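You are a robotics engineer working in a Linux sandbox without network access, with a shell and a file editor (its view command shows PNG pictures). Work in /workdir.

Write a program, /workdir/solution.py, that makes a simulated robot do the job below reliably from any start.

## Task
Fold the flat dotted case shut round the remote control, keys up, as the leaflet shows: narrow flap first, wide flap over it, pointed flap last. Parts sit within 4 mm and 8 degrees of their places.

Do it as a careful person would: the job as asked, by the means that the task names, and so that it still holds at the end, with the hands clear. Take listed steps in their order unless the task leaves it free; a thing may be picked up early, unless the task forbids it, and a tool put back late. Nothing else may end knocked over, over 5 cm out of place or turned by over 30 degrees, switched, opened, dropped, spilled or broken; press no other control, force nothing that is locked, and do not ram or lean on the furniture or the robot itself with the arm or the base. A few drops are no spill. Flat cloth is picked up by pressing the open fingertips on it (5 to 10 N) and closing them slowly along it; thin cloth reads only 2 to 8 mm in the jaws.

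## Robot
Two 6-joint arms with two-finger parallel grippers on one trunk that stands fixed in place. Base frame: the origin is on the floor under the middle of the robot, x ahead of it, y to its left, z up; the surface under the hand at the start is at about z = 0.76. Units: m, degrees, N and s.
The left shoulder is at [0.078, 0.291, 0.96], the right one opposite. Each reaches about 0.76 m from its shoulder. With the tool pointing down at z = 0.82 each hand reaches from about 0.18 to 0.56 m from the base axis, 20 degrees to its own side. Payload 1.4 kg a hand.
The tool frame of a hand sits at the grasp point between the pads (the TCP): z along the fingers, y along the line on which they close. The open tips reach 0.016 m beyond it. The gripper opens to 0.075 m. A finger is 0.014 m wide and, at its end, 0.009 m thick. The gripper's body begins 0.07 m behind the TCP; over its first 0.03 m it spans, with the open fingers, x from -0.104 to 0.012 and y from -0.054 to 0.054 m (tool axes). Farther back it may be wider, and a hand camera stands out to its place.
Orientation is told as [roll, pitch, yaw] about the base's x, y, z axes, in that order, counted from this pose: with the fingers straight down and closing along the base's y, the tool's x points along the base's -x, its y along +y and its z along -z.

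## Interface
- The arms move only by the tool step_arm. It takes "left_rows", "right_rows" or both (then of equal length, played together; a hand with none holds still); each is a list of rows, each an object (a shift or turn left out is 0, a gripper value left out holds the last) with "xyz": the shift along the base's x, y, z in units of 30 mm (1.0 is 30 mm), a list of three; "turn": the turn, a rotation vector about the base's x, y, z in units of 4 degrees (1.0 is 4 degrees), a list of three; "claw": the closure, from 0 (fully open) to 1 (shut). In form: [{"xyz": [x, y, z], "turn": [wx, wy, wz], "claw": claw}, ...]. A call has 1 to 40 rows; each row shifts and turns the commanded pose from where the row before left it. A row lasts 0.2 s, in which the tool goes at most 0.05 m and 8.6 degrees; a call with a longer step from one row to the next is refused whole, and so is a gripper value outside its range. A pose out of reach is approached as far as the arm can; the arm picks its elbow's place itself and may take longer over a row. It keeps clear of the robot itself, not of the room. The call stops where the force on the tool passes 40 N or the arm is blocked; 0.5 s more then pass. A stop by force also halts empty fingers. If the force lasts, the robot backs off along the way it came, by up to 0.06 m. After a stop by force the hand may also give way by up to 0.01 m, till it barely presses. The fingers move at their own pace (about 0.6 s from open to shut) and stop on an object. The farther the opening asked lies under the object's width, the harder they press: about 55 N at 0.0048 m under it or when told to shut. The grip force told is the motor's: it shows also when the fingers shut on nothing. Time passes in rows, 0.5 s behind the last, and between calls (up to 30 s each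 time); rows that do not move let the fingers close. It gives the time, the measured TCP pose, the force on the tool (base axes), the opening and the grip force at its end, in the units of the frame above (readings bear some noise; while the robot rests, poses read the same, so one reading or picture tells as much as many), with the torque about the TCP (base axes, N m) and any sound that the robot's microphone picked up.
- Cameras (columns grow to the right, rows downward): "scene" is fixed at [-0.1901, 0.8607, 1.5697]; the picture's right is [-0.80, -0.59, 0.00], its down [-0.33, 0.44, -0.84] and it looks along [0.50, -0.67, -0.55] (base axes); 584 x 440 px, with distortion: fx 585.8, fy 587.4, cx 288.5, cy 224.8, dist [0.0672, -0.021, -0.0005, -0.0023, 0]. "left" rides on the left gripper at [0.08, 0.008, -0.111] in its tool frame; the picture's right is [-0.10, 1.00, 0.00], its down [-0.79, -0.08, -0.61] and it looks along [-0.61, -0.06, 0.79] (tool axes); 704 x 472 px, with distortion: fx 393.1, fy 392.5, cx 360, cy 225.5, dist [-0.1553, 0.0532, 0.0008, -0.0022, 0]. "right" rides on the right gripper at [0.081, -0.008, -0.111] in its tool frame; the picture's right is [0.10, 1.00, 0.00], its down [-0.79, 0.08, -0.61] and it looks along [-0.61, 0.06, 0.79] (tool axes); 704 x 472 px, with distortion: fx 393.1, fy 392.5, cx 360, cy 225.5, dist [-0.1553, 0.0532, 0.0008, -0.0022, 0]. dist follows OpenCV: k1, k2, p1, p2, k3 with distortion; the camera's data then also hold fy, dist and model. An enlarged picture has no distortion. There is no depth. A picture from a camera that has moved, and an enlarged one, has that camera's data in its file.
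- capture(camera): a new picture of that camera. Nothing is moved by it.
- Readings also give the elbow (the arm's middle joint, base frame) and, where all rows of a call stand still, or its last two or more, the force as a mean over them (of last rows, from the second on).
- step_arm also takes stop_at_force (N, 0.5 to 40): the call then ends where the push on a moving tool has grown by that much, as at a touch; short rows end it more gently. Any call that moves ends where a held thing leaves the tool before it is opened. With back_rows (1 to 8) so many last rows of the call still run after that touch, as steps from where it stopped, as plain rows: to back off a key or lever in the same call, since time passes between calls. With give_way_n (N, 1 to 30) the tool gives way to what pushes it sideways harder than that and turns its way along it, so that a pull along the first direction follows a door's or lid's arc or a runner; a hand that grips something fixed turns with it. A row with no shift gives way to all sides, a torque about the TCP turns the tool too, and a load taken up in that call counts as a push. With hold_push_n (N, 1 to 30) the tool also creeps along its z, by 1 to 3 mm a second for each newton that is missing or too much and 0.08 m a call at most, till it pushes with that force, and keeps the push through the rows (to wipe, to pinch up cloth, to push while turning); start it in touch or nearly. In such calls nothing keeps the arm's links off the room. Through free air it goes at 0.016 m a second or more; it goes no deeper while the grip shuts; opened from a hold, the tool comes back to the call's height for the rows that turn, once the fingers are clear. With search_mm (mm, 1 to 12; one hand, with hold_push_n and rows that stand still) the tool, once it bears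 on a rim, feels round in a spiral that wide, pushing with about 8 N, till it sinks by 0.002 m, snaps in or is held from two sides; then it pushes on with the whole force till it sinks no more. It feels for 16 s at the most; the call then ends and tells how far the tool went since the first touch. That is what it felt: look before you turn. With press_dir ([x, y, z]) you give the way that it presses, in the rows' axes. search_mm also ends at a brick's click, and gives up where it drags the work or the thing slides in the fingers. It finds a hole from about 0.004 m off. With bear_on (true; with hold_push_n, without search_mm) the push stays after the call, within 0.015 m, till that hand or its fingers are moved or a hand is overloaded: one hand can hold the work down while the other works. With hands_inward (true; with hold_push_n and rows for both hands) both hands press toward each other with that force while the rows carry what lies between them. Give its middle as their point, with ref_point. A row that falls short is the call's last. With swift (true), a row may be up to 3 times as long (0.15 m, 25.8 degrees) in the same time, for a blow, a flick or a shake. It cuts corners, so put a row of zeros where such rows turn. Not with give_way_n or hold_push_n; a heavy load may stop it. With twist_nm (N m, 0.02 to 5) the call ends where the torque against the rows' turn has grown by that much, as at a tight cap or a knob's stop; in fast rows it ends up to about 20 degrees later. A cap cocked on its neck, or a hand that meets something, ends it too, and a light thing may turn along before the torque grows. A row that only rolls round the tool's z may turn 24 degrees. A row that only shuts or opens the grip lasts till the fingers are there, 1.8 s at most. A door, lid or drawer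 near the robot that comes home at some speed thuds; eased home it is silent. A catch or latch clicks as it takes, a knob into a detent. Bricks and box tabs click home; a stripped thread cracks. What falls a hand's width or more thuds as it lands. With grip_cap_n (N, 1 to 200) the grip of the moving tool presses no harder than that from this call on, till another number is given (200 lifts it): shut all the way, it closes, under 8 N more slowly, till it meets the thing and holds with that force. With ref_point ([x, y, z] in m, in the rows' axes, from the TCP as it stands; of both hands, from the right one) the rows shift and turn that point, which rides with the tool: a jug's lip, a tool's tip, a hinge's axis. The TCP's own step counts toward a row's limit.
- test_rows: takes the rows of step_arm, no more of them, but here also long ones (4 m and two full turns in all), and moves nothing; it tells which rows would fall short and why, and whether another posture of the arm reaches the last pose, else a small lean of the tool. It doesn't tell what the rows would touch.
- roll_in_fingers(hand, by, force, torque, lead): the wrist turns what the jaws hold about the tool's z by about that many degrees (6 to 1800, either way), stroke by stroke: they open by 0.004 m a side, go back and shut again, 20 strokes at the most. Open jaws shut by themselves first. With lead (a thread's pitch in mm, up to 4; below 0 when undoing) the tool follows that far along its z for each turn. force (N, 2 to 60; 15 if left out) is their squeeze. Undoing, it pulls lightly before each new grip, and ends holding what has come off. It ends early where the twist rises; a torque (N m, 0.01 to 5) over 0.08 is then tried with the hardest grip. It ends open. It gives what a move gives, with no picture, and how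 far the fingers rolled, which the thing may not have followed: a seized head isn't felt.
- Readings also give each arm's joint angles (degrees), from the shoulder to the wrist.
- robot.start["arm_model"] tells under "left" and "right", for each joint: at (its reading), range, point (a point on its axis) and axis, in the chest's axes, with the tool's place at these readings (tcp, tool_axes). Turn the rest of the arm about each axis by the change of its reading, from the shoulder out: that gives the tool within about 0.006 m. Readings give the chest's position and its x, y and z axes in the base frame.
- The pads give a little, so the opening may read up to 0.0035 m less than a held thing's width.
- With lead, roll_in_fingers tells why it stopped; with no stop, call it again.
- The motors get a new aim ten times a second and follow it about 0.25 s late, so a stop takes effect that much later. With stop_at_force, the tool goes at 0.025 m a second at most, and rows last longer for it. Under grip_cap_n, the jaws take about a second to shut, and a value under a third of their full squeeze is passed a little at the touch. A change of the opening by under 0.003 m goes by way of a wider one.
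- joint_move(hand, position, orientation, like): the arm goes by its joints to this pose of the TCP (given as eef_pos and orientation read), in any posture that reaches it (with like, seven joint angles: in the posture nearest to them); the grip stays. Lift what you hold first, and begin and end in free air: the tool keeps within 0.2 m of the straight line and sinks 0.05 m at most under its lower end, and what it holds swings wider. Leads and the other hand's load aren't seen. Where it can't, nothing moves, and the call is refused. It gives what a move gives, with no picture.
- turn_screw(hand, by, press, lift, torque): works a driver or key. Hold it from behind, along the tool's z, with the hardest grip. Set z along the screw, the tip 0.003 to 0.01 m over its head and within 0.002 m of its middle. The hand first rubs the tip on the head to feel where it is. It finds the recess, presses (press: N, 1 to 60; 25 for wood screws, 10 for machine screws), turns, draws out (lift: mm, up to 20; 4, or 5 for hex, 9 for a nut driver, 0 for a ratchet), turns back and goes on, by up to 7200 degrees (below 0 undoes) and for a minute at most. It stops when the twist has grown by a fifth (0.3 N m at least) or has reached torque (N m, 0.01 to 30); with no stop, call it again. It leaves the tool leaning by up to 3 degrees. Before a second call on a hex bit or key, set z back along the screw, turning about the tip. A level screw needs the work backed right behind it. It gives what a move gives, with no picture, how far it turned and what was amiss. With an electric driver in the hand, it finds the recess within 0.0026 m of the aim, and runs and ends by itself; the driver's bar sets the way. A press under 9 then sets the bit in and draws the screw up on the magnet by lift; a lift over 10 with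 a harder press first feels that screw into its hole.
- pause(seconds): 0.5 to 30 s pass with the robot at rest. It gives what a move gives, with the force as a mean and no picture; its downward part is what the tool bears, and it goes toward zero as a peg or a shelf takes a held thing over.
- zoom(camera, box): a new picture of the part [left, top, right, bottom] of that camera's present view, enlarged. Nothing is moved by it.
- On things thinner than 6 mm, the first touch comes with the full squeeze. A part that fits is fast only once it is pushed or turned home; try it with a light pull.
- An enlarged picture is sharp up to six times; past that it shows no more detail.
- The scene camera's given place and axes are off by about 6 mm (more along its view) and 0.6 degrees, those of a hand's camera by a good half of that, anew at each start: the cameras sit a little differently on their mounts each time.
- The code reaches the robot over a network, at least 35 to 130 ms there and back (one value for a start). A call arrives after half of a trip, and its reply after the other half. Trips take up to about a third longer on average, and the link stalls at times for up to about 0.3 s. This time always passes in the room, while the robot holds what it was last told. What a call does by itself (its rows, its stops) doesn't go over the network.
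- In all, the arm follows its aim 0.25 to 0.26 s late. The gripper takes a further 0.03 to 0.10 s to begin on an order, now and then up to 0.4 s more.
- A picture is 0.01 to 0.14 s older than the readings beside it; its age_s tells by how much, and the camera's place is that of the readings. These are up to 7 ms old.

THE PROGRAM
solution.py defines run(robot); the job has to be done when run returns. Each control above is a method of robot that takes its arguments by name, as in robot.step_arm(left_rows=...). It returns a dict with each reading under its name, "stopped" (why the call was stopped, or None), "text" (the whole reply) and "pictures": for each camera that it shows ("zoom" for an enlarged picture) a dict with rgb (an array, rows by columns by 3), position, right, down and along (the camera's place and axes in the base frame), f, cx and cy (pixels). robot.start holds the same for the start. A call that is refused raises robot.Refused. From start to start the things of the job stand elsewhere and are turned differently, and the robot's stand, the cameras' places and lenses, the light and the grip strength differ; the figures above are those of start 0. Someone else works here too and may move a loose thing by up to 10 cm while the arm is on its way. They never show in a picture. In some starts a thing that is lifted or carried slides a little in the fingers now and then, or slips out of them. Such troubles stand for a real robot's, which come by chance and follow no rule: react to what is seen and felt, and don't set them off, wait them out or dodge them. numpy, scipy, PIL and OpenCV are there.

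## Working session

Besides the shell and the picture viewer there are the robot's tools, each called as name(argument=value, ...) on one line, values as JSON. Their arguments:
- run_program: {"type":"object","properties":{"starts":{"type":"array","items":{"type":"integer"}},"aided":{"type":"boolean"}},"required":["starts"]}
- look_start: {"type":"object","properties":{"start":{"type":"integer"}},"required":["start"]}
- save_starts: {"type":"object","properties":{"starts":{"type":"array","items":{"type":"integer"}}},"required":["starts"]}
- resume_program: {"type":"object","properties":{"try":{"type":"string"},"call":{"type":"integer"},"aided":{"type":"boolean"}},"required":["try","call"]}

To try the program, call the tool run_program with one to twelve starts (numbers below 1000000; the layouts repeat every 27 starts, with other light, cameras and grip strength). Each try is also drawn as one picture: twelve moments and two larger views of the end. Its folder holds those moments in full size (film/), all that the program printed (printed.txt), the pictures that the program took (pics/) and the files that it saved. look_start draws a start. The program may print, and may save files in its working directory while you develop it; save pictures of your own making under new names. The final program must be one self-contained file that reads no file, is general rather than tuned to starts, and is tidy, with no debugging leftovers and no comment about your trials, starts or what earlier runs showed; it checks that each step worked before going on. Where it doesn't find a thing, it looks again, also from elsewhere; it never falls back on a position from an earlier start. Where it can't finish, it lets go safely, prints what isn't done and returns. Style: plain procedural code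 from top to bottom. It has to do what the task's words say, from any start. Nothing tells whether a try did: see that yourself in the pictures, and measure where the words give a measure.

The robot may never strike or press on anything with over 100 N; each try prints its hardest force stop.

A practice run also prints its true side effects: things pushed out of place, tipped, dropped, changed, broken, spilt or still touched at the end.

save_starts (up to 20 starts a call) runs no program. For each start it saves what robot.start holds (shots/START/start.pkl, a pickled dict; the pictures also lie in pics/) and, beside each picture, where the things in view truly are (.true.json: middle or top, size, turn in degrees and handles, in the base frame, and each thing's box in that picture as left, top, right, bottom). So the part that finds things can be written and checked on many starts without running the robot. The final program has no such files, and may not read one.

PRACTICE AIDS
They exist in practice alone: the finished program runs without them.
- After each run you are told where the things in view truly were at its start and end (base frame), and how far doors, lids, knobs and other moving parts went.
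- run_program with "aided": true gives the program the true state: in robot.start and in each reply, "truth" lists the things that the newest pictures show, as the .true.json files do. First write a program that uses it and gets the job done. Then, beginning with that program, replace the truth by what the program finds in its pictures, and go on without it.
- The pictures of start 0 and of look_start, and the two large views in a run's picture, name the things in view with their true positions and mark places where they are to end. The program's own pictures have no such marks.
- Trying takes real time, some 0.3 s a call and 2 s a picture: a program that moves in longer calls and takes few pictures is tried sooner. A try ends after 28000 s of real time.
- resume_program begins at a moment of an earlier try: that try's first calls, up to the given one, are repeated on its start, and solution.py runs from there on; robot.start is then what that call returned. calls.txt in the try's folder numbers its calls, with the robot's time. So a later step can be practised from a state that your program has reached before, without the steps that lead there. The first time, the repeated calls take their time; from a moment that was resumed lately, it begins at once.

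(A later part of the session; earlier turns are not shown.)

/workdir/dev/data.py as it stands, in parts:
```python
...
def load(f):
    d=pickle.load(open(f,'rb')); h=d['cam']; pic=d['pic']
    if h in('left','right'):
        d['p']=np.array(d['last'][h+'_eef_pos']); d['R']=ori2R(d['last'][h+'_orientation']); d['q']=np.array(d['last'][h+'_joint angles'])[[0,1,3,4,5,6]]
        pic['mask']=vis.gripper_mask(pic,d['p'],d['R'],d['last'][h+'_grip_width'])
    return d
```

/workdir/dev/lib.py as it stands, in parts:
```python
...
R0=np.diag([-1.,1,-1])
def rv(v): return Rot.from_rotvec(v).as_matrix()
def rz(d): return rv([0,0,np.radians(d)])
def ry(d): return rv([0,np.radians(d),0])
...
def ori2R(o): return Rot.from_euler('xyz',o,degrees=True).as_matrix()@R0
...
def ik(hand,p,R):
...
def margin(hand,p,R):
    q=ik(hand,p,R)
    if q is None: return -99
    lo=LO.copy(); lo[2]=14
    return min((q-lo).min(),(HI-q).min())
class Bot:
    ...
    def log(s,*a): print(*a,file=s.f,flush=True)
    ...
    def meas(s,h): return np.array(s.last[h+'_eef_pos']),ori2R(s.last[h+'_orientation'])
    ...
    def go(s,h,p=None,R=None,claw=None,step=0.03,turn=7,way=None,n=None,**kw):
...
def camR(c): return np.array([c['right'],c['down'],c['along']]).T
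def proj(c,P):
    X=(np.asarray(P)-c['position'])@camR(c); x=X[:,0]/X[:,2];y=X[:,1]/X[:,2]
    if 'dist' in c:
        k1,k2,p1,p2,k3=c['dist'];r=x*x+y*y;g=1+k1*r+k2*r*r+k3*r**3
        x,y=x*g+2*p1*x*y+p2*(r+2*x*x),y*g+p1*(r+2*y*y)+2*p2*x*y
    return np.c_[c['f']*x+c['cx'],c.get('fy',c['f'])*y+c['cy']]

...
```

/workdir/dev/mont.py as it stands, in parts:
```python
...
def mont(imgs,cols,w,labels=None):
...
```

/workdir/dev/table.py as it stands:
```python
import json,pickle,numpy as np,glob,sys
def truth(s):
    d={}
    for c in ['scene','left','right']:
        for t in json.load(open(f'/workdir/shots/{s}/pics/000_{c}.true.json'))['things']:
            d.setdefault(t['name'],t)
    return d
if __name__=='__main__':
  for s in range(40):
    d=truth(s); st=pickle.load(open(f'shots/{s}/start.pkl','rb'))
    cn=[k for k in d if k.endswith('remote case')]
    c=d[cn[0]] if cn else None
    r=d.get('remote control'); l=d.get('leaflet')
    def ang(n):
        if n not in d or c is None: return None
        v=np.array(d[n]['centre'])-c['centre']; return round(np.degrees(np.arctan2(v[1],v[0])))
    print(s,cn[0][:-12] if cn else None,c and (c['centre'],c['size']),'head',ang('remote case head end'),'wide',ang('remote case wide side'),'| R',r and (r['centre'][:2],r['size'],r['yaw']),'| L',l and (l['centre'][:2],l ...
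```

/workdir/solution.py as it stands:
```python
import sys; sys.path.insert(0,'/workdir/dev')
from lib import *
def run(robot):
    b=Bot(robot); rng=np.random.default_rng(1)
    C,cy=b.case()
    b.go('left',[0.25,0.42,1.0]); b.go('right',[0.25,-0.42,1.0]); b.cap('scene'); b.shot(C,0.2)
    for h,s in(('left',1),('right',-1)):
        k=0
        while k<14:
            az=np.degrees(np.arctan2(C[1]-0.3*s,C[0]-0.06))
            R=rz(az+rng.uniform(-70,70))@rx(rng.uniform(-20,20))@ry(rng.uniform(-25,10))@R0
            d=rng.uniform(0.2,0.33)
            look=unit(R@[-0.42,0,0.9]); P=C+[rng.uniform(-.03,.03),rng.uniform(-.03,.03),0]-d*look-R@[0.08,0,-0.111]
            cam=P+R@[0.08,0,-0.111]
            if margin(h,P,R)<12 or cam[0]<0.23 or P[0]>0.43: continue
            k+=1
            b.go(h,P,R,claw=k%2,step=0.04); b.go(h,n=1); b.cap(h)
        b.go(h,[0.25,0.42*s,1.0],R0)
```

View /workdir/start0/pics/000_scene.png

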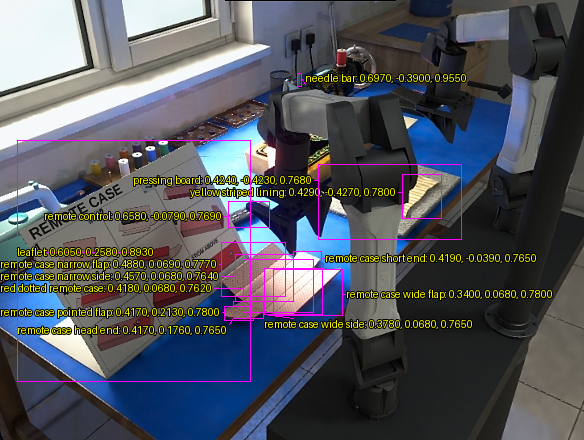

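```bash
cd /workdir && python3 dev/table.py | head -27; ls runs/007_start4 runs/007_start4/pics runs/006_start25/pics runs/011_start5 pics; cat dev/t3.py dev/t4.py dev/top.py dev/mont.py
```

```text
0 red dotted ([0.418, 0.068, 0.762], [0.186, 0.054, 0.004]) head 91 wide 180 | R ([0.658, -0.079], [0.046, 0.175, 0.017], 167.0) | L ([0.605, 0.258], -88.0) | [0.2992, 0.1485, 0.973] [0.2688, -0.455, 0.9712] [-0.19  0.86  1.57]
1 red dotted ([0.548, 0.14, 0.762], [0.186, 0.054, 0.004]) head -138 wide -48 | R ([0.474, -0.167], [0.046, 0.175, 0.017], -139.0) | L ([0.706, -0.004], -137.0) | [0.2507, 0.4774, 0.9718] [0.3072, -0.1321, 1.0123] [0.54 0.65 1.64]
2 red dotted ([0.528, 0.166, 0.762], [0.186, 0.054, 0.004]) head -113 wide None | R ([0.479, -0.201], [0.046, 0.175, 0.017], 150.0) | L None | [0.2477, 0.4796, 0.9709] [0.2533, -0.0992, 1.0075] [0.51 1.24 1.59]
3 red dotted ([0.526, 0.073, 0.762], [0.186, 0.054, 0.004]) head -146 wide -56 | R ([0.419, -0.248], [0.046, 0.175, 0.017], 49.0) | L None | [0.2723, 0.4472, 1.0008] [0.2959, -0.1525, 1.0186] [0.43 0.76 1.54]
4 red dotted ([0.312, 0.081, 0.762], [0.186, 0.054, 0.004]) head -116 wide -25 | R ([0.551, -0.135], [0.046, 0.175, 0.017], 65.0) | L ([0.627, 0.232], -92.0) | [0.311, 0.1233, 0.9724] [0.2679, -0.4581, 0.9706] [0.09 0.65 1.49]
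5 red dotted ([0.431, 0.105, 0.762], [0.186, 0.054, 0.004]) head -68 wide 22 | R ([0.583, -0.108], [0.046, 0.175, 0.017], -17.0) | L ([0.719, 0.235], -89.0) | [0.3445, 0.1918, 0.9725] [0.2722, -0.4482, 0.9698] [0.02 0.66 1.42]
6 red dotted ([0.451, -0.03, 0.762], [0.186, 0.054, 0.004]) head 41 wide 130 | R ([0.453, -0.256], [0.046, 0.175, 0.017], -179.0) | L None | [0.2699, 0.0458, 0.974] [0.3302, -0.2627, 0.9736] [0.75 0.66 1.33]
7 red dotted ([0.512, 0.051, 0.762], [0.186, 0.054, 0.004]) head None wide None | R ([0.504, -0.255], [0.046, 0.175, 0.017], -35.0) | L None | [0.3157, 0.1098, 0.9738] [0.1814, -0.5224, 0.9761] [0.63 0.62 1.59]
8 red dotted ([0.533, 0.126, 0.762], [0.186, 0.054, 0.004]) head -171 wide None | R ([0.547, -0.155], [0.046, 0.175, 0.017], 61.0) | L None | [0.3401, 0.199, 0.9735] [0.2726, -0.4527, 1.0169] [0.43 0.68 1.62]
9 red dotted ([0.536, 0.074, 0.762], [0.186, 0.054, 0.004]) head None wide None | R ([0.472, -0.199], [0.046, 0.175, 0.017], 69.0) | L None | [0.267, 0.4551, 0.9937] [0.2582, -0.4709, 0.9716] [0.86 0.75 1.45]
10 red dotted ([0.554, 0.15, 0.762], [0.186, 0.054, 0.004]) head -127 wide -37 | R ([0.517, -0.173], [0.046, 0.175, 0.017], -150.0) | L None | [0.2495, 0.4781, 0.9708] [0.317, -0.1057, 0.9729] [0.71 0.82 1.52]
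11 red dotted ([0.333, 0.114, 0.762], [0.186, 0.054, 0.004]) head 124 wide -147 | R ([0.494, -0.176], [0.046, 0.175, 0.017], -137.0) | L ([0.582, 0.2], -85.0) | [0.3072, 0.1282, 1.0014] [0.2706, -0.4555, 1.004] [-0.07  1.1   1.14]
12 red dotted ([0.484, 0.109, 0.762], [0.186, 0.054, 0.004]) head -133 wide -43 | R ([0.473, -0.148], [0.046, 0.175, 0.017], 102.0) | L ([0.719, 0.096], -129.0) | [0.2995, 0.1477, 0.9726] [0.2579, -0.0899, 1.015] [0.42 0.74 1.5 ]
13 red dotted ([0.455, 0.019, 0.762], [0.186, 0.054, 0.004]) head -155 wide -65 | R ([0.482, -0.3], [0.046, 0.175, 0.017], 119.0) | L None | [0.2893, 0.4232, 0.9709] [0.342, -0.1981, 0.9734] [0.68 0.84 1.43]
14 red dotted ([0.429, 0.155, 0.762], [0.186, 0.054, 0.004]) head 99 wide -171 | R ([0.634, -0.141], [0.046, 0.175, 0.017], 137.0) | L ([0.636, 0.198], -87.0) | [0.2773, 0.185, 1.0185] [0.2788, -0.4382, 0.9941] [0.18 0.63 1.41]
15 red dotted ([0.501, 0.109, 0.762], [0.186, 0.054, 0.004]) head None wide None | R ([0.421, -0.25], [0.046, 0.175, 0.017], 81.0) | L None | [0.2676, 0.4597, 0.9708] [0.2576, -0.4657, 1.0216] [0.67 0.88 1.85]
16 red dotted ([0.377, 0.055, 0.762], [0.186, 0.054, 0.004]) head -10 wide 80 | R ([0.645, -0.074], [0.046, 0.175, 0.017], 67.0) | L ([0.626, 0.275], -93.0) | [0.2507, 0.105, 1.0139] [0.3048, -0.1318, 0.9731] [0.   0.66 1.52]
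17 red dotted ([0.397, 0.051, 0.762], [0.186, 0.054, 0.004]) head -136 wide -48 | R ([0.621, -0.111], [0.046, 0.175, 0.017], 14.0) | L ([0.637, 0.254], -93.0) | [0.3132, 0.1177, 0.975] [0.3118, -0.1173, 0.9734] [0.03 0.64 1.51]
18 red dotted ([0.453, 0.07, 0.762], [0.186, 0.054, 0.004]) head -70 wide 20 | R ([0.563, -0.105], [0.046, 0.175, 0.017], -93.0) | L ([0.674, 0.233], -91.0) | [0.3048, 0.1382, 0.9722] [0.3008, -0.1449, 0.9721] [-0.08  0.95  1.57]
19 red dotted ([0.456, 0.033, 0.762], [0.186, 0.054, 0.004]) head -161 wide -71 | R ([0.438, -0.217], [0.046, 0.175, 0.017], -59.0) | L None | [0.279, 0.4383, 0.9705] [0.3637, -0.2574, 0.9733] [0.57 0.67 1.65]
20 red dotted ([0.384, 0.105, 0.762], [0.186, 0.054, 0.004]) head 133 wide -137 | R ([0.565, -0.102], [0.046, 0.175, 0.017], -61.0) | L ([0.638, 0.279], -93.0) | [0.2965, 0.1538, 1.0103] [0.2756, -0.4457, 0.9941] [0.02 0.7  1.41]
21 red dotted ([0.512, -0.004, 0.762], [0.186, 0.054, 0.004]) head -132 wide -43 | R ([0.445, -0.23], [0.046, 0.175, 0.017], -164.0) | L None | [0.2644, 0.0648, 1.0172] [0.3288, -0.2199, 0.9725] [0.65 0.98 1.62]
22 red dotted ([0.478, 0.055, 0.762], [0.186, 0.054, 0.004]) head None wide None | R ([0.607, -0.2], [0.046, 0.175, 0.017], 132.0) | L None | [0.2711, 0.4504, 1.0099] [0.2547, -0.4754, 1.0244] [0.58 0.94 1.94]
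23 red dotted ([0.462, 0.016, 0.762], [0.186, 0.054, 0.004]) head -120 wide -31 | R ([0.442, -0.285], [0.046, 0.175, 0.017], -177.0) | L None | [0.2881, 0.4232, 0.9714] [0.2888, -0.167, 1.0239] [0.46 0.68 1.6 ]
24 red dotted ([0.49, 0.018, 0.762], [0.186, 0.054, 0.004]) head None wide 149 | R ([0.427, -0.319], [0.046, 0.175, 0.017], -112.0) | L None | [0.2908, 0.4203, 0.969] [0.2797, -0.181, 1.0335] [0.55 0.6  1.68]
25 red dotted ([0.484, -0.003, 0.762], [0.186, 0.054, 0.004]) head None wide None | R ([0.561, -0.341], [0.046, 0.175, 0.017], -118.0) | L None | [0.2903, 0.4123, 0.9673] [0.2226, -0.5074, 0.9991] [0.58 0.44 1.69]
26 red dotted ([0.419, 0.127, 0.762], [0.186, 0.054, 0.004]) head -62 wide 27 | R ([0.632, -0.13], [0.046, 0.175, 0.017], 179.0) | L None | [0.2491, 0.4784, 0.9708] [0.3015, -0.1362, 0.972] [-0.39  0.96  1.4 ]
pics:
a.png
l1.png
m1.png
m2.png

runs/006_start25/pics:
000_left.json
000_left.png
000_right.json
000_right.png
000_scene.json
000_scene.png
005_zoom.json
005_zoom.png
008_zoom.json
008_zoom.png
012_zoom.json
012_zoom.png
016_zoom.json
016_zoom.png

runs/007_start4:
calls.txt
film
film.png
log.txt
p003_right.pkl
p005_right.pkl
p009_right.pkl
p014_right.pkl
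p018_scenez.pkl
p021_left.pkl
p030_scenez.pkl
p032_scenez.pkl
pics
printed.txt
solution.py

runs/007_start4/pics:
000_left.json
000_left.png
000_right.json
000_right.png
000_scene.json
000_scene.png
004_right.json
004_right.png
006_right.json
006_right.png
011_right.json
011_right.png
017_right.json
017_right.png
022_zoom.json
022_zoom.png
026_left.json
026_left.png
036_zoom.json
036_zoom.png
039_zoom.json
039_zoom.png

runs/011_start5:
calls.txt
film
film.png
log.txt
p027_scenez.pkl
p030_scenez.pkl
pics
printed.txt
solution.py
from data import *
from scipy.optimize import least_squares
F=[d for d in pickle.load(open('dev/fits.pkl','rb')) if d['Q']>0.7]
print(max(np.abs(fk(d['h'],d['q'])[0]-d['p']).max() for d in F),max(np.abs(fk(d['h'],d['q'])[1]-d['R']).max() for d in F))
def grav(h,q):
    p,R,P,A=fk(h,q,1); ms=[(1.2,(P[1]+P[2])/2,2),(1.0,(P[2]+P[3])/2,3),(0.45,P[3],4),(0.4,P[4],5),(0.7,p-0.1*R[:,2]-0.044*R[:,0],6)]
    return np.array([sum(m*np.cross(c-P[j],[0,0,-9.81])@A[j] for m,c,k in ms if j<k) for j in range(6)])
for st in['16','20','44']:
  for h in['left','right']:
    G=[d for d in F if 'start'+st in d['f'] and d['h']==h]
    for d in G: d['q']=ik(h,d['p'],d['R']); d['g']=grav(h,d['q'])
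    def res(z,prior=True):
        o=[]
        for d in G:
            p,R=fk(h,d['q']+z[:6]+z[15:21]*d['g']); p=p+R@z[6:9]/1000; R=R@rv(np.radians(z[9:12]))
            x=d['x']; Rc=rz(x[5])@ry(x[4])@rx(x[3]); A=R@d['R'].T
            c=p+A@(x[:3]-d['p']); Rt=A@Rc
            o+=list((c-d['x0'][:3])*1000-[z[12],z[13],0])+list(np.degrees(Rot.from_matrix(Rt@rz(d['x0'][5]+z[14]).T).as_rotvec())*3)
        return np.r_[o,z/S] if prior else np.array(o).reshape(-1,6)/[1,1,1,3,3,3]
    for sag in(1e-3,1):
        S=np.r_[[3]*6,[3]*3,[.5]*3,.4,.4,.4,np.array([1e-3,.3,.3,1,1,1])*sag]
        z=least_squares(res,np.zeros(21)).x
        print(st,h,z[:6].round(1),z[6:9].round(1),z[9:12].round(1),z[16:21].round(2) if sag==1 else '','res',res(z,0).std(0).round(2))
from data import *
ims=[]; pts=[]
for s in range(40):
    st=pickle.load(open(f'shots/{s}/start.pkl','rb'))
    for h in['left','right']:
        pic=st['pictures'][h]; p=np.array(st[h+'_eef_pos']); R=ori2R(st[h+'_orientation']); w=st[h+'_grip_width']
        e=(pic['position']-p)@R; A=R.T@camR(pic)
        if s<2: print(h,e,A.T.round(4).tolist())
        if h=='left' and s<40: ims.append(pic['rgb'][:,:,::-1])
med=np.median(np.array(ims),0).astype(np.uint8)
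d=load('runs/012_start20/p016_left.pkl'); pic=d['pic']
im=cv2.resize(cv2.imread('shots/4/pics/000_left.png')[140:400,150:600],None,fx=3,fy=3,interpolation=cv2.INTER_CUBIC)
cv2.imwrite('pics/a.png',(255*(im/255.)**0.6).astype(np.uint8))
import sys; sys.path.insert(0,'/workdir/dev')
from lib import *; from table import truth; from mont import mont
def top(c,x0=0.1,x1=0.85,y0=-0.5,y1=0.5,res=0.002,z=0.76):
    xs=np.arange(x1,x0,-res); ys=np.arange(y1,y0,-res); X,Y=np.meshgrid(xs,ys,indexing='ij')
    u=proj(c,np.c_[X.ravel(),Y.ravel(),np.full(X.size,z)]).astype(np.float32).reshape(*X.shape,2)
    return cv2.remap(c['rgb'][:,:,::-1].copy(),u[...,0],u[...,1],cv2.INTER_LINEAR)
if __name__=='__main__':
    ims=[]
    for s in range(27):
        st=pickle.load(open(f'shots/{s}/start.pkl','rb')); im=top(st['pictures']['scene'])
        px=lambda x,y:(int((0.5-y)/0.002),int((0.85-x)/0.002))
        for x in np.arange(0.2,0.8,0.1):
            for y in np.arange(-0.4,0.5,0.1): cv2.circle(im,px(x,y),2,(0,255,0),-1)
        cv2.circle(im,px(0.4,0),6,(0,255,255),2)
        for yy in(.3,-.3): cv2.circle(im,px(0.06,yy),245,(0,255,255),1)
        ims.append(im)
    cv2.imwrite('pics/a.png',mont(ims,6,330,list(range(27))))
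import sys,cv2,numpy as np
def mont(imgs,cols,w,labels=None):
    out=[]
    h=None
    for i,im in enumerate(imgs):
        if isinstance(im,str): im=cv2.imread(im)
        if h is None: h=int(im.shape[0]*w/im.shape[1])
        s=min(w/im.shape[1],h/im.shape[0])
        im2=cv2.resize(im,None,fx=s,fy=s,interpolation=cv2.INTER_AREA if s<1 else cv2.INTER_CUBIC)
        c=np.zeros((h,w,3),np.uint8); c[:min(h,im2.shape[0]),:min(w,im2.shape[1])]=im2[:h,:w]
        if labels: cv2.putText(c,str(labels[i]),(4,16),0,0.55,(0,0,0),3);cv2.putText(c,str(labels[i]),(4,16),0,0.55,(0,255,255),1)
        out.append(c)
    while len(out)%cols: out.append(np.zeros_like(out[0]))
    return np.vstack([np.hstack(out[i:i+cols]) for i in range(0,len(out),cols)])
if __name__=='__main__':
    import os
    cv2.imwrite(sys.argv[1],mont(sys.argv[4:],int(sys.argv[2]),int(sys.argv[3]),[os.path.basename(f)[:-4] for f in sys.argv[4:]]))Exception ignored on flushing sys.stdout:
BrokenPipeError: [Errno 32] Broken pipe
```

```bash
cd /workdir && cat shots/4/pics/000_scene.true.json | head -c 5000
```

```text
{"time_s": 0.0, "things": [{"name": "red dotted remote case", "centre": [0.312, 0.081, 0.762], "size": [0.186, 0.054, 0.004], "yaw": -116.0, "tilt": 0, "foot_top_z": [0.76, 0.763], "box": [265, 237, 365, 306]}, {"name": "remote control", "centre": [0.551, -0.135, 0.769], "size": [0.046, 0.175, 0.017], "yaw": 65.0, "tilt": 0, "foot_top_z": [0.76, 0.777], "box": [224, 136, 272, 169]}, {"name": "remote case narrow flap", "centre": [0.249, 0.112, 0.778], "moves": "turns", "axis": [0.44, 0.9, 0.0], "pivot": [0.267, 0.103, 0.767], "now": 14.0, "shut_open": [90.0, 0.0], "box": [292, 259, 391, 322]}, {"name": "remote case narrow side", "centre": [0.277, 0.098, 0.765], "moves": "turns", "axis": [0.44, 0.9,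 0.0], "pivot": [0.287, 0.093, 0.762], "now": 13.8, "shut_open": [90.0, 0.0], "box": [284, 255, 373, 313]}, {"name": "remote case wide flap", "centre": [0.382, 0.047, 0.781], "moves": "turns", "axis": [-0.44, -0.9, 0.0], "pivot": [0.36, 0.058, 0.768], "now": 14.0, "shut_open": [90.0, 0.0], "box": [239, 204, 335, 274]}, {"name": "remote case wide side", "centre": [0.348, 0.064, 0.765], "moves": "turns", "axis": [-0.44, -0.9, 0.0], "pivot": [0.336, 0.069, 0.762], "now": 13.7, "shut_open": [90.0, 0.0], "box": [256, 227, 344, 285]}, {"name": "remote case short end", "centre": [0.358, 0.177, 0.765], "moves": "turns", "axis": [0.9, -0.44, 0.0], "pivot": [0.352, 0.165, 0.762], "now": 14.0, "shut_open": [90.0, 0.0], "box": [251, 286, 284, 314]}, {"name": "yellow striped lining", "centre": [0.38, -0.48, 0.78], "corners": [[0.484, -0.583, 0.783], [0.482, -0.369, 0.781], [0.262, -0.369, 0.779], [0.265, -0.583, 0.779]], "top_z": 0.784, "box": [327, 77, 435, 121]}, {"name": "pressing board", "centre": [0.376, -0.476, 0.768], "size": [0.36, 0.29, 0.016], "yaw": -90.0, "tilt": 0, "foot_top_z": [0.76, 0.776], "box": [305, 75, 444, 139]}, {"name": "remote case head end", "centre": [0.264, -0.016, 0.765], "moves": "turns", "axis": [-0.9, 0.44, 0.0], "pivot": [0.271, -0.002, 0.762], "now": 13.9, "shut_open": [90.0, 0.0], "box": [345, 226, 378, 255]}, {"name": "remote case pointed flap", "centre": [0.248, -0.049, 0.781], "moves": "turns", "axis": [-0.9, 0.44, 0.0], "pivot": [0.258, -0.03, 0.769], "now": 14.0, "shut_open": [90.0, 0.0], "box": [357, 211, 391, 244]}, {"name": "leaflet", "centre": [0.627, 0.232, 0.893], "size": [0.42, 0.193, 0.265], "yaw": -92.0, "tilt": 0, "foot_top_z": [0.76, 1.025], "box": [-12, 69, 228, 396]}, {"name": "presser foot", "centre": [0.661, -0.44, 0.896], "moves":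 "slides", "axis": [0.0, 0.0, 1.0], "now": 0.0022, "shut_open": [0.0, 0.011]}, {"name": "red dotted remote cover", "centre": [0.659, -0.399, 0.831], "corners": [[0.724, -0.39, 0.834], [0.632, -0.287, 0.816], [0.553, -0.356, 0.829], [0.694, -0.515, 0.835]], "top_z": 0.847, "box": [249, 84, 260, 97]}, {"name": "sewing machine", "centre": [0.663, -0.597, 0.913], "moves": "turns", "axis": [0.0, 1.0, 0.0], "pivot": [0.742, -0.55, 0.825], "now": -0.0, "shut_open": [0.0, 48.0], "box": [228, 0, 329, 72]}]}
```

```bash
cd /workdir && python3 dev/mont.py pics/a.png 2 704 runs/007_start4/pics/011_right.png runs/007_start4/pics/017_right.png runs/007_start4/pics/026_left.png runs/007_start4/pics/022_zoom.png; cat runs/011_start5/solution.py; cat runs/011_start5/log.txt | tail -30; ls runs/004_start1/pics
```

```text
import sys; sys.path.insert(0,'/workdir/dev')
from lib import *
def run(robot):
    b=Bot(robot)
    b.go('left',[0.3,0.35,0.98])
    put_remote(b)
    C,cy=b.case(); b.log(C,cy)
    M=rz(cy); W=lambda u,v,z:C+M@[u,v,z]
    R=rz(cy+90)@ry(-30)@R0
    T=lambda u,v,z:W(u,v,z)-0.016*R[:,2]+0.007*R[:,0]
    b.go('left',T(0,-0.115,0.1),R,1)
    b.go('left',T(0,-0.11,0.006),step=0.015); b.log(b.state('left'))
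    b.go('left',T(0,-0.085,0.006),step=0.01); b.log(b.state('left'))
    for a in np.arange(15,96,10):
        r=0.052; v,z=-0.027-r*np.cos(np.radians(a)),0.002+r*np.sin(np.radians(a))
        b.go('left',T(0,v,z),step=0.005); b.log(a,b.state('left'))
    b.shot(C)
    b.go('left',T(0,-0.08,0.05),step=0.01); b.log(b.state('left'))
    b.go('left',n=20); b.log(b.state('left'))
    b.shot(C)
40 73.0 112.0
#14 N 13.7 13.9 W 7.5 14.1 H 13.8 13.9 S 14.0 c 431,105,762 -68 t0 r 429,109,772 22 t0 | 282,-297,950 F 1,1,1 w 56
[0.431 0.105 0.76 ] -68.0
#16 N 13.7 13.9 W 7.5 14.1 H 13.8 13.9 S 14.0 c 431,105,762 -68 t0 r 429,109,772 22 t0 | 317,55,780 F -1,0,3 w 0
#17 N 9.8 16.3 W 5.1 14.0 H 13.2 13.9 S 14.0 c 434,106,762 -68 t0 r 431,109,772 22 t0 | 324,59,780 F -5,-1,4 w 0
15 #18 N -0.0 25.6 W 3.1 14.0 H 12.8 13.9 S 14.0 c 436,106,762 -68 t0 r 433,110,772 22 t0 | 341,69,784 F -2,1,0 w 0
25 #19 N -0.0 29.4 W 2.1 14.0 H 12.7 13.9 S 14.0 c 437,106,762 -68 t0 r 434,110,772 22 t0 | 343,71,787 F -1,-1,-0 w 0
35 #20 N 0.0 41.5 W 1.6 13.9 H 12.7 13.9 S 14.0 c 437,107,762 -68 t0 r 435,110,772 21 t0 | 348,74,794 F -1,0,-0 w 0
45 #21 N 0.1 52.6 W 1.5 13.9 H 12.6 13.9 S 14.0 c 437,107,762 -68 t0 r 435,110,772 21 t0 | 354,76,801 F -0,-1,-1 w 0
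55 #22 N 0.4 66.2 W 1.5 13.9 H 12.6 13.9 S 14.0 c 437,107,762 -68 t0 r 435,110,772 21 t0 | 361,80,808 F -0,0,-2 w 0
65 #23 N 0.4 80.9 W 1.5 13.8 H 12.6 13.8 S 14.0 c 437,107,762 -68 t0 r 435,110,772 21 t0 | 368,83,813 F -0,0,-1 w 0
75 #24 N 1.2 94.9 W 1.4 13.8 H 12.6 13.8 S 14.0 c 437,107,762 -68 t0 r 435,110,772 21 t0 | 377,86,818 F -1,-0,0 w 0
85 #25 N 1.2 100.3 W 1.4 13.8 H 12.5 13.8 S 13.9 c 437,107,762 -68 t0 r 435,110,772 21 t0 | 387,89,822 F -1,-0,-0 w 0
95 #26 N 1.2 101.1 W 1.4 13.8 H 12.5 13.8 S 13.9 c 437,107,762 -68 t0 r 435,110,772 21 t0 | 396,90,826 F -1,2,-0 w 0
#28 N -0.4 65.7 W 1.3 13.8 H 12.5 13.8 S 13.9 c 437,107,762 -68 t0 r 435,110,772 21 t0 | 346,69,818 F 1,-1,-1 w 0
#29 N -0.4 65.7 W 1.3 13.8 H 12.5 13.8 S 13.9 c 437,107,762 -68 t0 r 435,110,772 21 t0 | 345,69,818 F 1,-1,0 w 0
000_left.json
000_left.png
000_right.json
000_right.png
000_scene.json
000_scene.png
001_zoom.json
001_zoom.png
002_zoom.json
002_zoom.png
003_zoom.json
003_zoom.png
004_zoom.json
004_zoom.png
005_zoom.json
005_zoom.png
006_zoom.json
006_zoom.png
007_zoom.json
007_zoom.png
008_zoom.json
008_zoom.png
009_zoom.json
009_zoom.png
010_zoom.json
010_zoom.png
011_zoom.json
011_zoom.png
012_zoom.json
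012_zoom.png
```

View /workdir/pics/a.png

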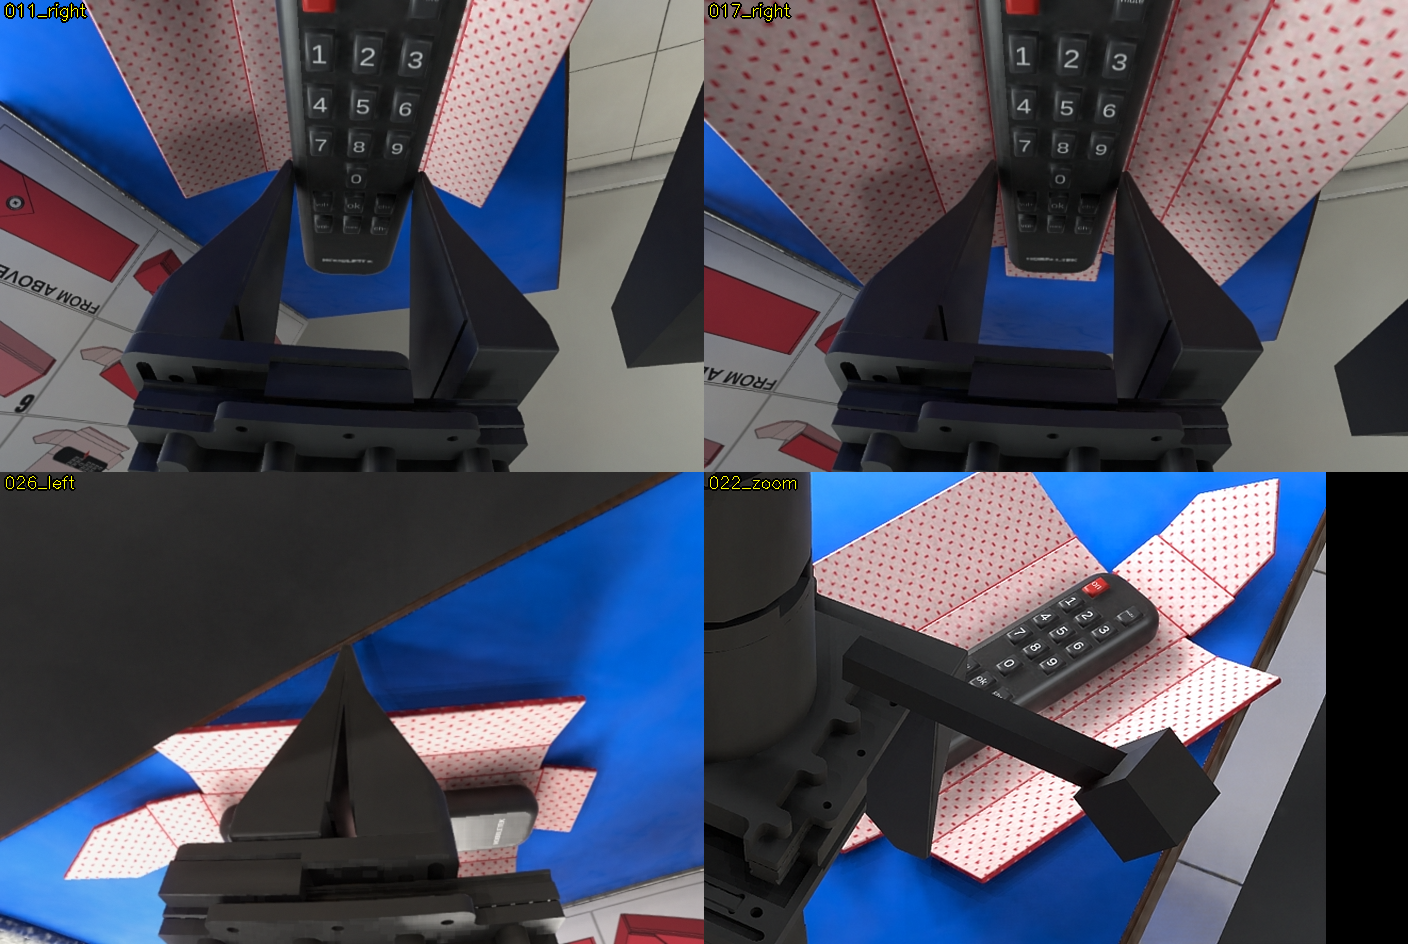

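View /workdir/pics/l1.png

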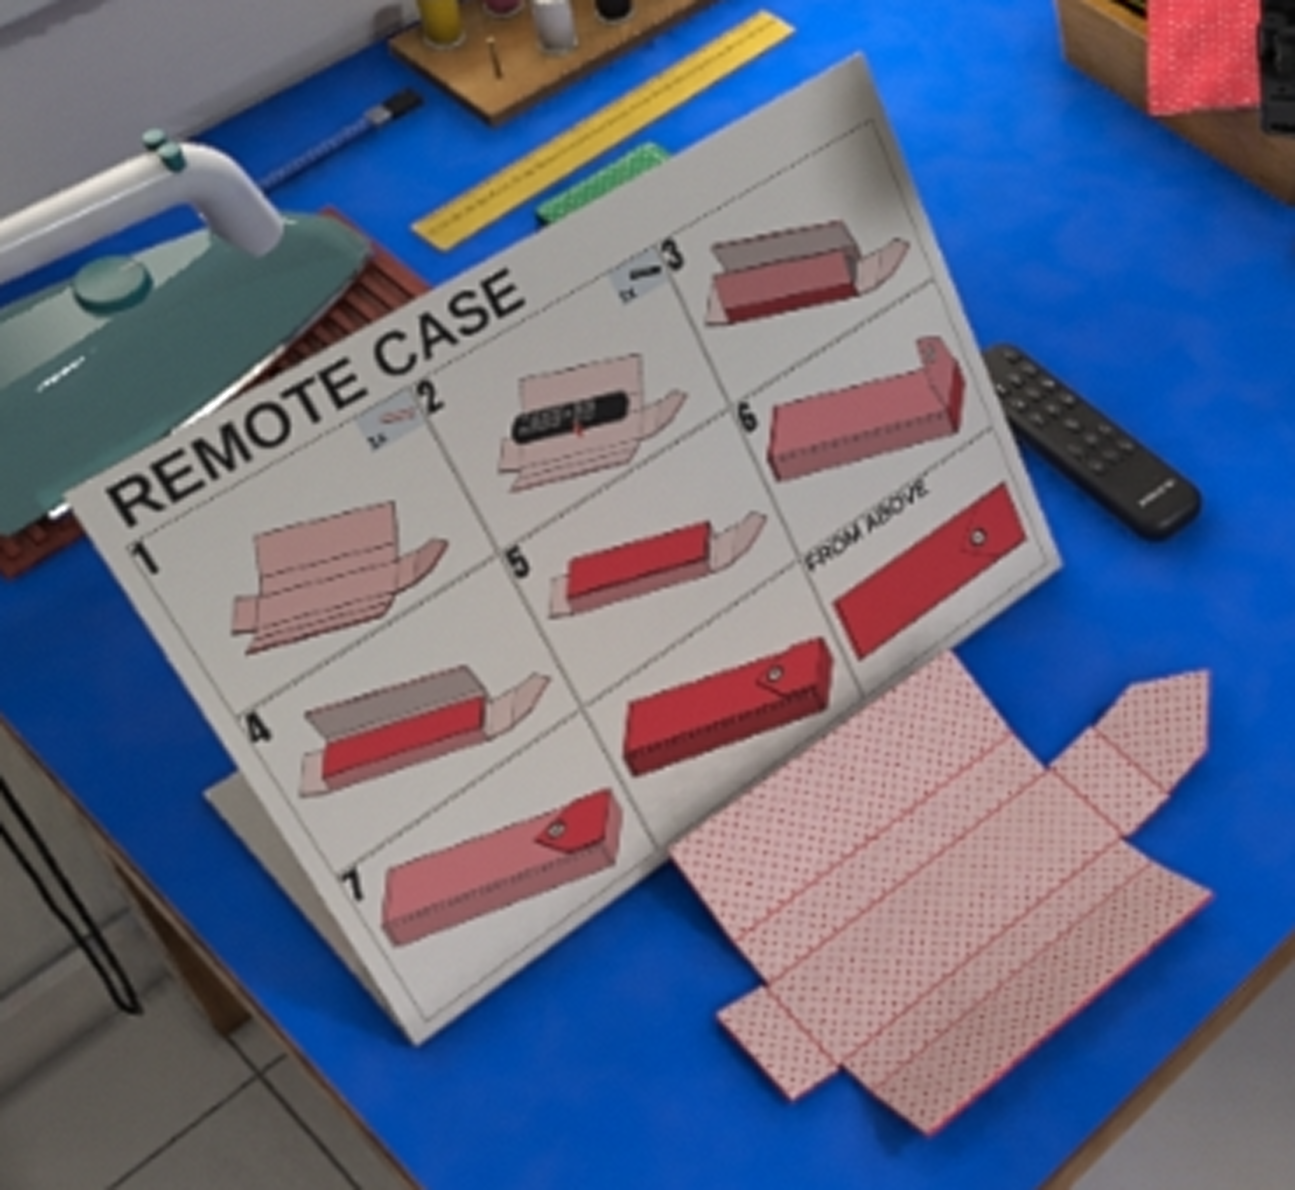

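```bash
cd /workdir && cat > dev/t5.py <<'E'
from data import *
ims=[]
for s,h in[(4,'left'),(13,'right'),(19,'left'),(21,'right')]:
    im=cv2.imread(f'shots/{s}/pics/000_{h}.png')[150:370,150:580]
    im=(255*(im/255.)**0.55).astype(np.uint8); ims.append(im)
cv2.imwrite('pics/a.png',mont(ims,2,860))
E
python3 dev/t5.py
```

```text
(no output)
```

View /workdir/pics/a.png

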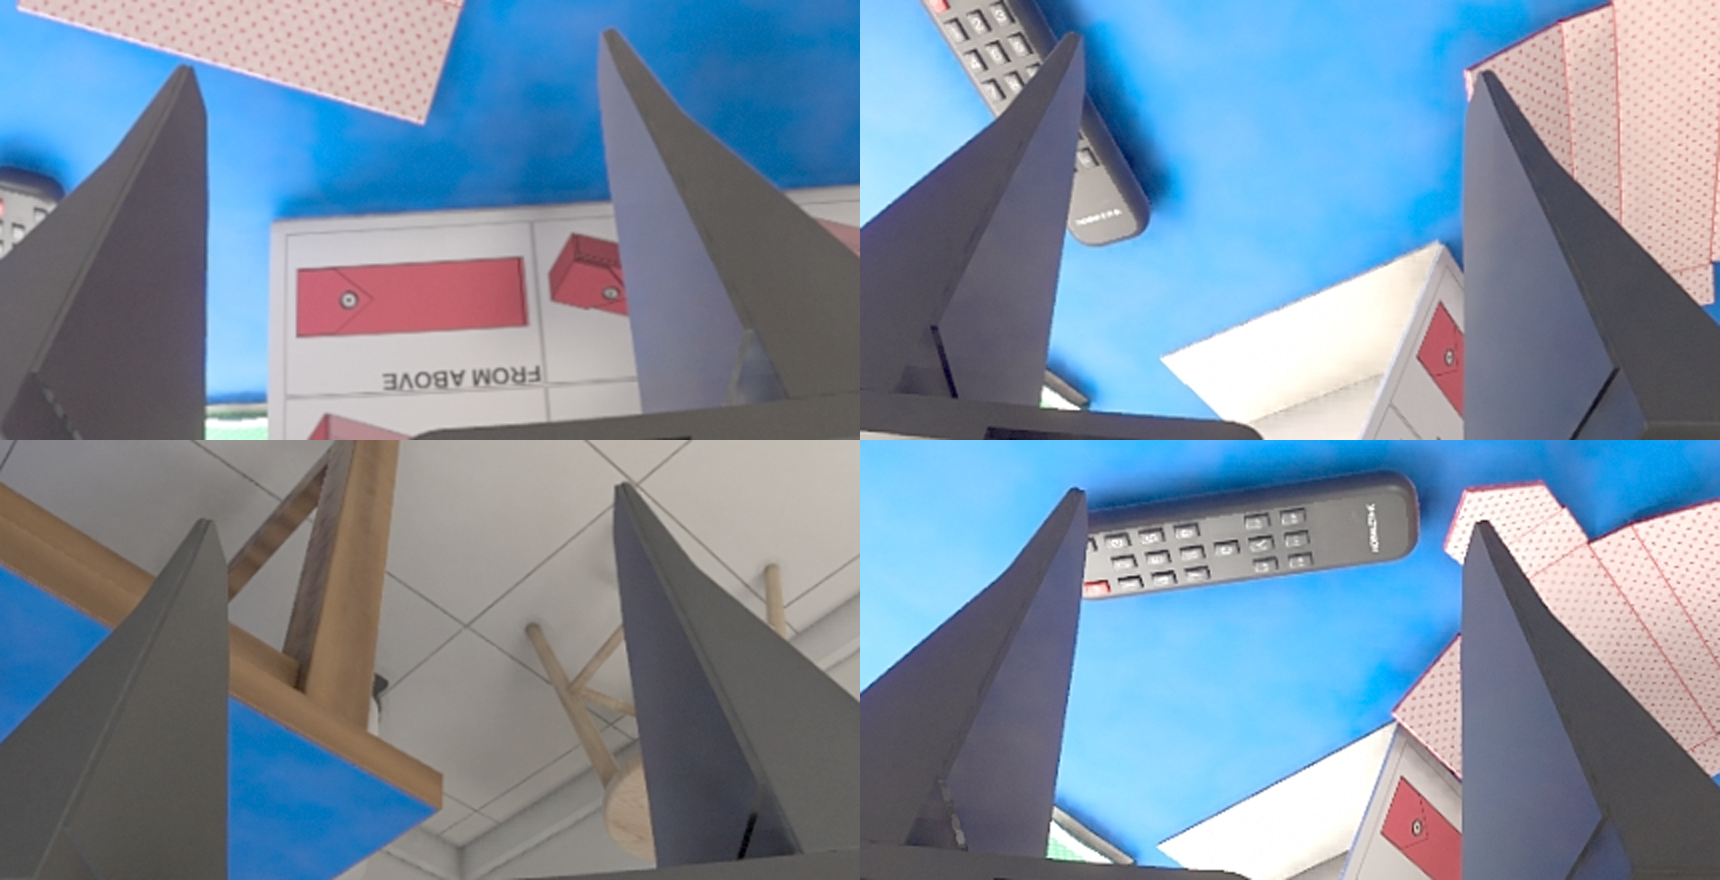

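```bash
cd /workdir && cat > dev/t6.py <<'E'
from data import *
from scipy.optimize import least_squares
# shape: outer thickness at z knots, inner x at z knots, tip z fixed .016
ZO=np.array([16,-18,-50.]); ZI=np.array([16,-10,-50.])
def model(sh,w):
    to=sh[:3]; xi=sh[3:6]; xo=sh[6:9]; zk=sh[9]
    segs=[((xo[0],to[0],16),(xo[1],to[1],zk),14),((xo[1],to[1],zk),(xo[2],to[2],-50),14),((xi[0],0,16),(xi[1],0,-10),8),((xi[1],0,-10),(xi[2],0,-50),10),((xo[0],0,16),(xi[0],0,16),5),((xo[0],0,16),(xo[0],to[0],16),1)]
    P=[];T=[];S=[]
    for s in(1,-1):
        for k,(a,b,n) in enumerate(segs):
            a=np.array(a)/1000;b=np.array(b)/1000
            for i in range(n):
                P.append((a+(b-a)*(i+.5)/n+[0,w/2,0])*[1,s,1]); T.append((b-a)*[1,s,1]/n); S.append(s*(1 if k in(0,1) else -1))
    return np.array(P),np.array(T),np.array(S)
def cam(d,m):
    c=dict(d['pic']); c['position']=d['e']+m[:3]/1000; A=rv(np.radians(m[3:]))@d['A']
    c['right'],c['down'],c['along']=A.T; return c
D=[]
for s in range(40):
    st=pickle.load(open(f'shots/{s}/start.pkl','rb'))
    for h in['left','right']:
        pic=st['pictures'][h]; p=np.array(st[h+'_eef_pos']); R=ori2R(st[h+'_orientation'])
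        D.append(dict(pic=pic,h=h,s=s,e=(pic['position']-p)@R,A=R.T@camR(pic),w=st[h+'_grip_width'],m=np.zeros(6),B=cv2.GaussianBlur(np.log(pic['rgb'].max(2).astype(np.float32)+15),(0,0),0.7)))
for h in['left','right']:
    G=[d for d in D if d['h']==h]; e=np.mean([d['e'] for d in G],0); A=Rot.from_matrix([d['A'] for d in G]).mean().as_matrix()
    print(h,e*1000,np.std([d['e'] for d in G],0)*1000,A.T.round(5).tolist(),np.mean([d['w'] for d in G]),np.std([d['w'] for d in G]),np.degrees(np.std([Rot.from_matrix(d['A']@A.T).as_rotvec() for d in G],0)))
    for d in G: d['e']=e; d['A']=A; d['w']=0.0752
sh=np.array([3,9,22,-7,-15,-29,7,7,7,-18.])
def edges(d,reach):
    P,T,S=model(sh,d['w']); c=cam(d,d['m']); uv=proj(c,P); al=proj(c,P+T/2)-proj(c,P-T/2)
    n=al[:,::-1]*[-1,1]/np.linalg.norm(al,axis=1)[:,None]
    mid=proj(c,np.c_[0*P[:,0],np.sign(P[:,1])*(d['w']/2+.002),0*P[:,0]-0.015]); n*=np.sign(((uv-mid)*n).sum(1))[:,None]
    offs=np.arange(-reach-1,reach+2); g=(uv[:,None]+offs[None,:,None]*n[:,None]).astype(np.float32)
    v=cv2.remap(d['B'],g[...,0],g[...,1],cv2.INTER_LINEAR); v=np.exp(v); sc=(v[:,2:]-v[:,:-2]); k=sc[:,1:-1].argmax(1)+1; i=np.arange(len(k))
    lo,top,hi=sc[i,k-1],sc[i,k],sc[i,k+1]; s=offs[1:-1][k]+np.clip((hi-lo)/(2*(2*top-lo-hi)+1e-6),-.5,.5)
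    d['uv']=uv+s[:,None]*n; d['n']=n; d['g']=(top>12)&(top>=lo)&(top>=hi)
SM=np.array([2,2,2,.2,.2,.2])
def res(d,sh,m): return ((proj(cam(d,m),model(sh,d['w'])[0])-d['uv'])*d['n']).sum(1)*d['g']
for reach in(14,10,6,4,3,3,3):
    Hs=np.diag([1e-3]*6+[1e-2,10,10,1e-3]); gs=np.zeros(10)
    for d in D:
        edges(d,reach)
        o=least_squares(lambda m:np.r_[res(d,sh,m)/.5,m/SM],d['m'],loss='cauchy',f_scale=reach/2); d['m']=o.x
        r=res(d,sh,d['m']); w=4/(1+(r/.5/(reach/2))**2); d['r']=r
        Js=np.array([(res(d,sh+np.eye(10)[j]*.01,d['m'])-r)/.01 for j in range(10)]).T; Jm=np.array([(res(d,sh,d['m']+np.eye(6)[j]*.01)-r)/.01 for j in range(6)]).T
        Hm=Jm.T@(Jm*w[:,None])+np.diag(1/SM**2); C=Js.T@(Jm*w[:,None]); gm=Jm.T@(w*r)+d['m']/SM**2
        Hs+=Js.T@(Js*w[:,None])-C@np.linalg.solve(Hm,C.T); gs+=Js.T@(w*r)-C@np.linalg.solve(Hm,gm); d['cov']=np.linalg.inv(Hm)
    Hs[7,7]+=1e5;Hs[8,8]+=1e5
    sh-=np.linalg.solve(Hs,gs)
    M=np.array([d['m'] for d in D]); print(reach,sh.round(2),M.mean(0).round(2),M.std(0).round(2),np.median([np.median(abs(d['r'][d['g']])) for d in D]))
print(np.sqrt(np.diag(D[0]['cov'])))
print(np.array([d['r'] for d in D]).mean(0).round(1))
print(np.round([((abs(d['r'])<1)&d['g']).mean() for d in D],2))
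print(M[:12].round(2))
E
python3 dev/t6.py
```

```text
left [  80.4423    7.8598 -111.5363] [0.3083 0.2524 0.1625] [[-0.09763, 0.99522, 0.00014], [-0.78697, -0.07712, -0.61215], [-0.60922, -0.05987, 0.79074]] 0.0750075 0.00011042531412678912 [0.054  0.0583 0.0544]
right [  80.5125   -7.7619 -111.4498] [0.6628 0.8582 0.222 ] [[0.09728, 0.99526, 7e-05], [-0.78692, 0.07696, -0.61223], [-0.60933, 0.05951, 0.79068]] 0.07502500000000001 0.0001654539210777452 [0.0663 0.0532 0.0641]
14 [  2.7    6.71  20.49  -8.   -24.05 -45.71   3.9    7.     7.   -17.16] [ 0.35 -0.22 -5.16 -0.09  1.08 -0.21] [3.02 2.16 3.92 0.95 1.08 0.68] 0.7958890502661846
10 [  2.9    6.24  20.87  -8.05 -26.79 -51.04   4.17   7.     7.   -15.09] [ 0.03  0.25 -1.27  0.02 -0.29 -0.08] [2.57 2.3  4.05 0.44 0.39 0.65] 0.40755978585628305
6 [  2.82   6.06  20.76  -8.01 -27.3  -52.5    4.16   7.     7.   -14.79] [-0.69  0.37  0.51  0.02 -0.04 -0.03] [2.59 1.89 4.13 0.46 0.35 0.24] 0.1872225532769614
4 [  2.78   6.12  20.96  -7.85 -27.09 -52.78   4.44   7.     7.   -14.5 ] [-0.9   0.45  0.88  0.02 -0.03  0.01] [2.57 2.04 4.15 0.49 0.3  0.28] 0.14857793754424062
3 [  2.74   6.24  21.21  -7.63 -26.88 -52.71   4.72   7.     7.01 -14.12] [-0.82  0.48  0.93  0.02  0.    0.02] [2.55 2.19 4.12 0.49 0.28 0.36] 0.1445421989613548
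3 [  2.74   6.31  21.35  -7.51 -26.76 -52.67   4.84   7.     7.01 -13.98] [-0.71  0.5   1.05  0.01  0.04  0.02] [2.52 2.18 4.04 0.44 0.3  0.35] 0.14427449063044284
3 [  2.74   6.32  21.39  -7.48 -26.72 -52.67   4.87   6.99   7.01 -13.88] [-0.65  0.41  1.08 -0.01  0.05 -0.01] [2.54 1.89 4.05 0.37 0.32 0.18] 0.12896720733130548
[0.1356 0.3745 0.1688 0.0835 0.0753 0.128 ]
[ 0.1 -0.  -0.  -0.  -0.   0.  -0.  -0.   0.   0.   0.   0.1  0.  -0.1 -0.1  0.   0.   0.   0.  -0.  -0.  -0.  -0.  -0.1 -0.  -0.  -0.   0.1  0.3  0.2 -0.  -0.2 -0.5 -0.4 -0.2 -0.   0.1  0.1  0.2
  0.1  0.3  0.3 -0.  -0.1 -0.  -0.1  0.4 -0.1 -0.1 -0.1  0.1  0.1  0.1 -0.1 -0.  -0.1 -0.1 -0.1 -0.  -0.  -0.   0.   0.   0.1  0.1 -0.1 -0.1  0.   0.   0.   0.   0.  -0.  -0.1 -0.  -0.1 -0.1 -0.1
 -0.1  0.1  0.3  0.1 -0.1 -0.2 -0.4 -0.3 -0.1  0.   0.2  0.2  0.1  0.3  0.2  0.1 -0.  -0.1 -0.1 -0.1  0.2 -0.1 -0.1 -0.1  0.1  0.1]
[0.87 0.88 0.89 0.95 0.89 0.9  0.88 0.92 0.88 0.89 0.88 0.9  0.86 0.87 0.91 0.64 0.88 0.11 0.94 0.65 0.9  0.82 0.94 0.91 0.76 0.84 0.9  0.77 0.93 0.52 0.88 0.69 0.93 0.92 0.84 0.92 0.75 0.94 0.91
 0.94 0.78 0.9  0.89 0.93 0.88 0.43 0.88 0.87 0.89 0.88 0.92 0.7  0.86 0.93 0.81 0.93 0.92 0.87 0.89 0.91 0.86 0.79 0.77 0.9  0.84 0.92 0.88 0.87 0.94 0.62 0.91 0.94 0.87 0.55 0.94 0.92 0.9  0.89
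 0.8  0.9 ]
[[-2.77 -1.28  0.9  -0.3  -0.05 -0.05]
 [-0.61 -3.39  1.94  0.38  0.05 -0.08]
 [ 2.85 -0.61 -3.57  0.04 -0.16  0.03]
 [-2.55  0.92  7.24 -0.01  0.15 -0.1 ]
 [ 0.11  2.92 -0.56 -0.28  0.23  0.17]
 [-1.6   0.98 -0.67 -0.14  0.15  0.16]
 [-0.32  0.33  4.05  0.16 -0.14 -0.07]
 [-0.21  1.48  2.45 -0.12  0.15 -0.03]
 [-4.75  3.24  3.45 -0.34  0.01 -0.09]
 [-4.94  2.83 -0.08  0.14 -0.21  0.03]
 [-3.08  0.58  1.08 -0.23  0.09  0.11]
 [-4.96 -0.77  8.57  0.08 -0.02 -0.09]]
```

```bash
cd /workdir
cat > solution.py <<'E'
import sys; sys.path.insert(0,'/workdir/dev')
from lib import *
def run(robot):
    b=Bot(robot); rng=np.random.default_rng(1); D=[]
    b.go('left',[0.25,0.42,1.0]); b.go('right',[0.25,-0.42,1.0])
    for h,s in(('left',1),('right',-1)):
        for k in range(6):
            while 1:
                P=np.array([rng.uniform(.3,.43),rng.uniform(-.1,.1),.87]); az=np.degrees(np.arctan2(P[1]-0.3*s,P[0]-0.06))
                R=rz(az+rng.uniform(-60,60))@ry(rng.uniform(-25,0))@R0
                if margin(h,P,R)>20: break
            for i in range(12):
                p=P+rng.uniform(-1,1,3)*(0.02 if i<6 else 0.004) if i!=11 else p
                r=b.go(h,p,R,step=0.04 if i==0 else [0.01,0.004][k%2])
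                D.append((h,k,i,ik(h,p,R),ik(h,*b.meas(h)),p,b.meas(h)[0],r['time_s'],r[h+'_force']))
        b.go(h,[0.25,0.42*s,1.0],R0)
    pickle.dump(D,open('D.pkl','wb'))
E
```

```text
(no output)
```

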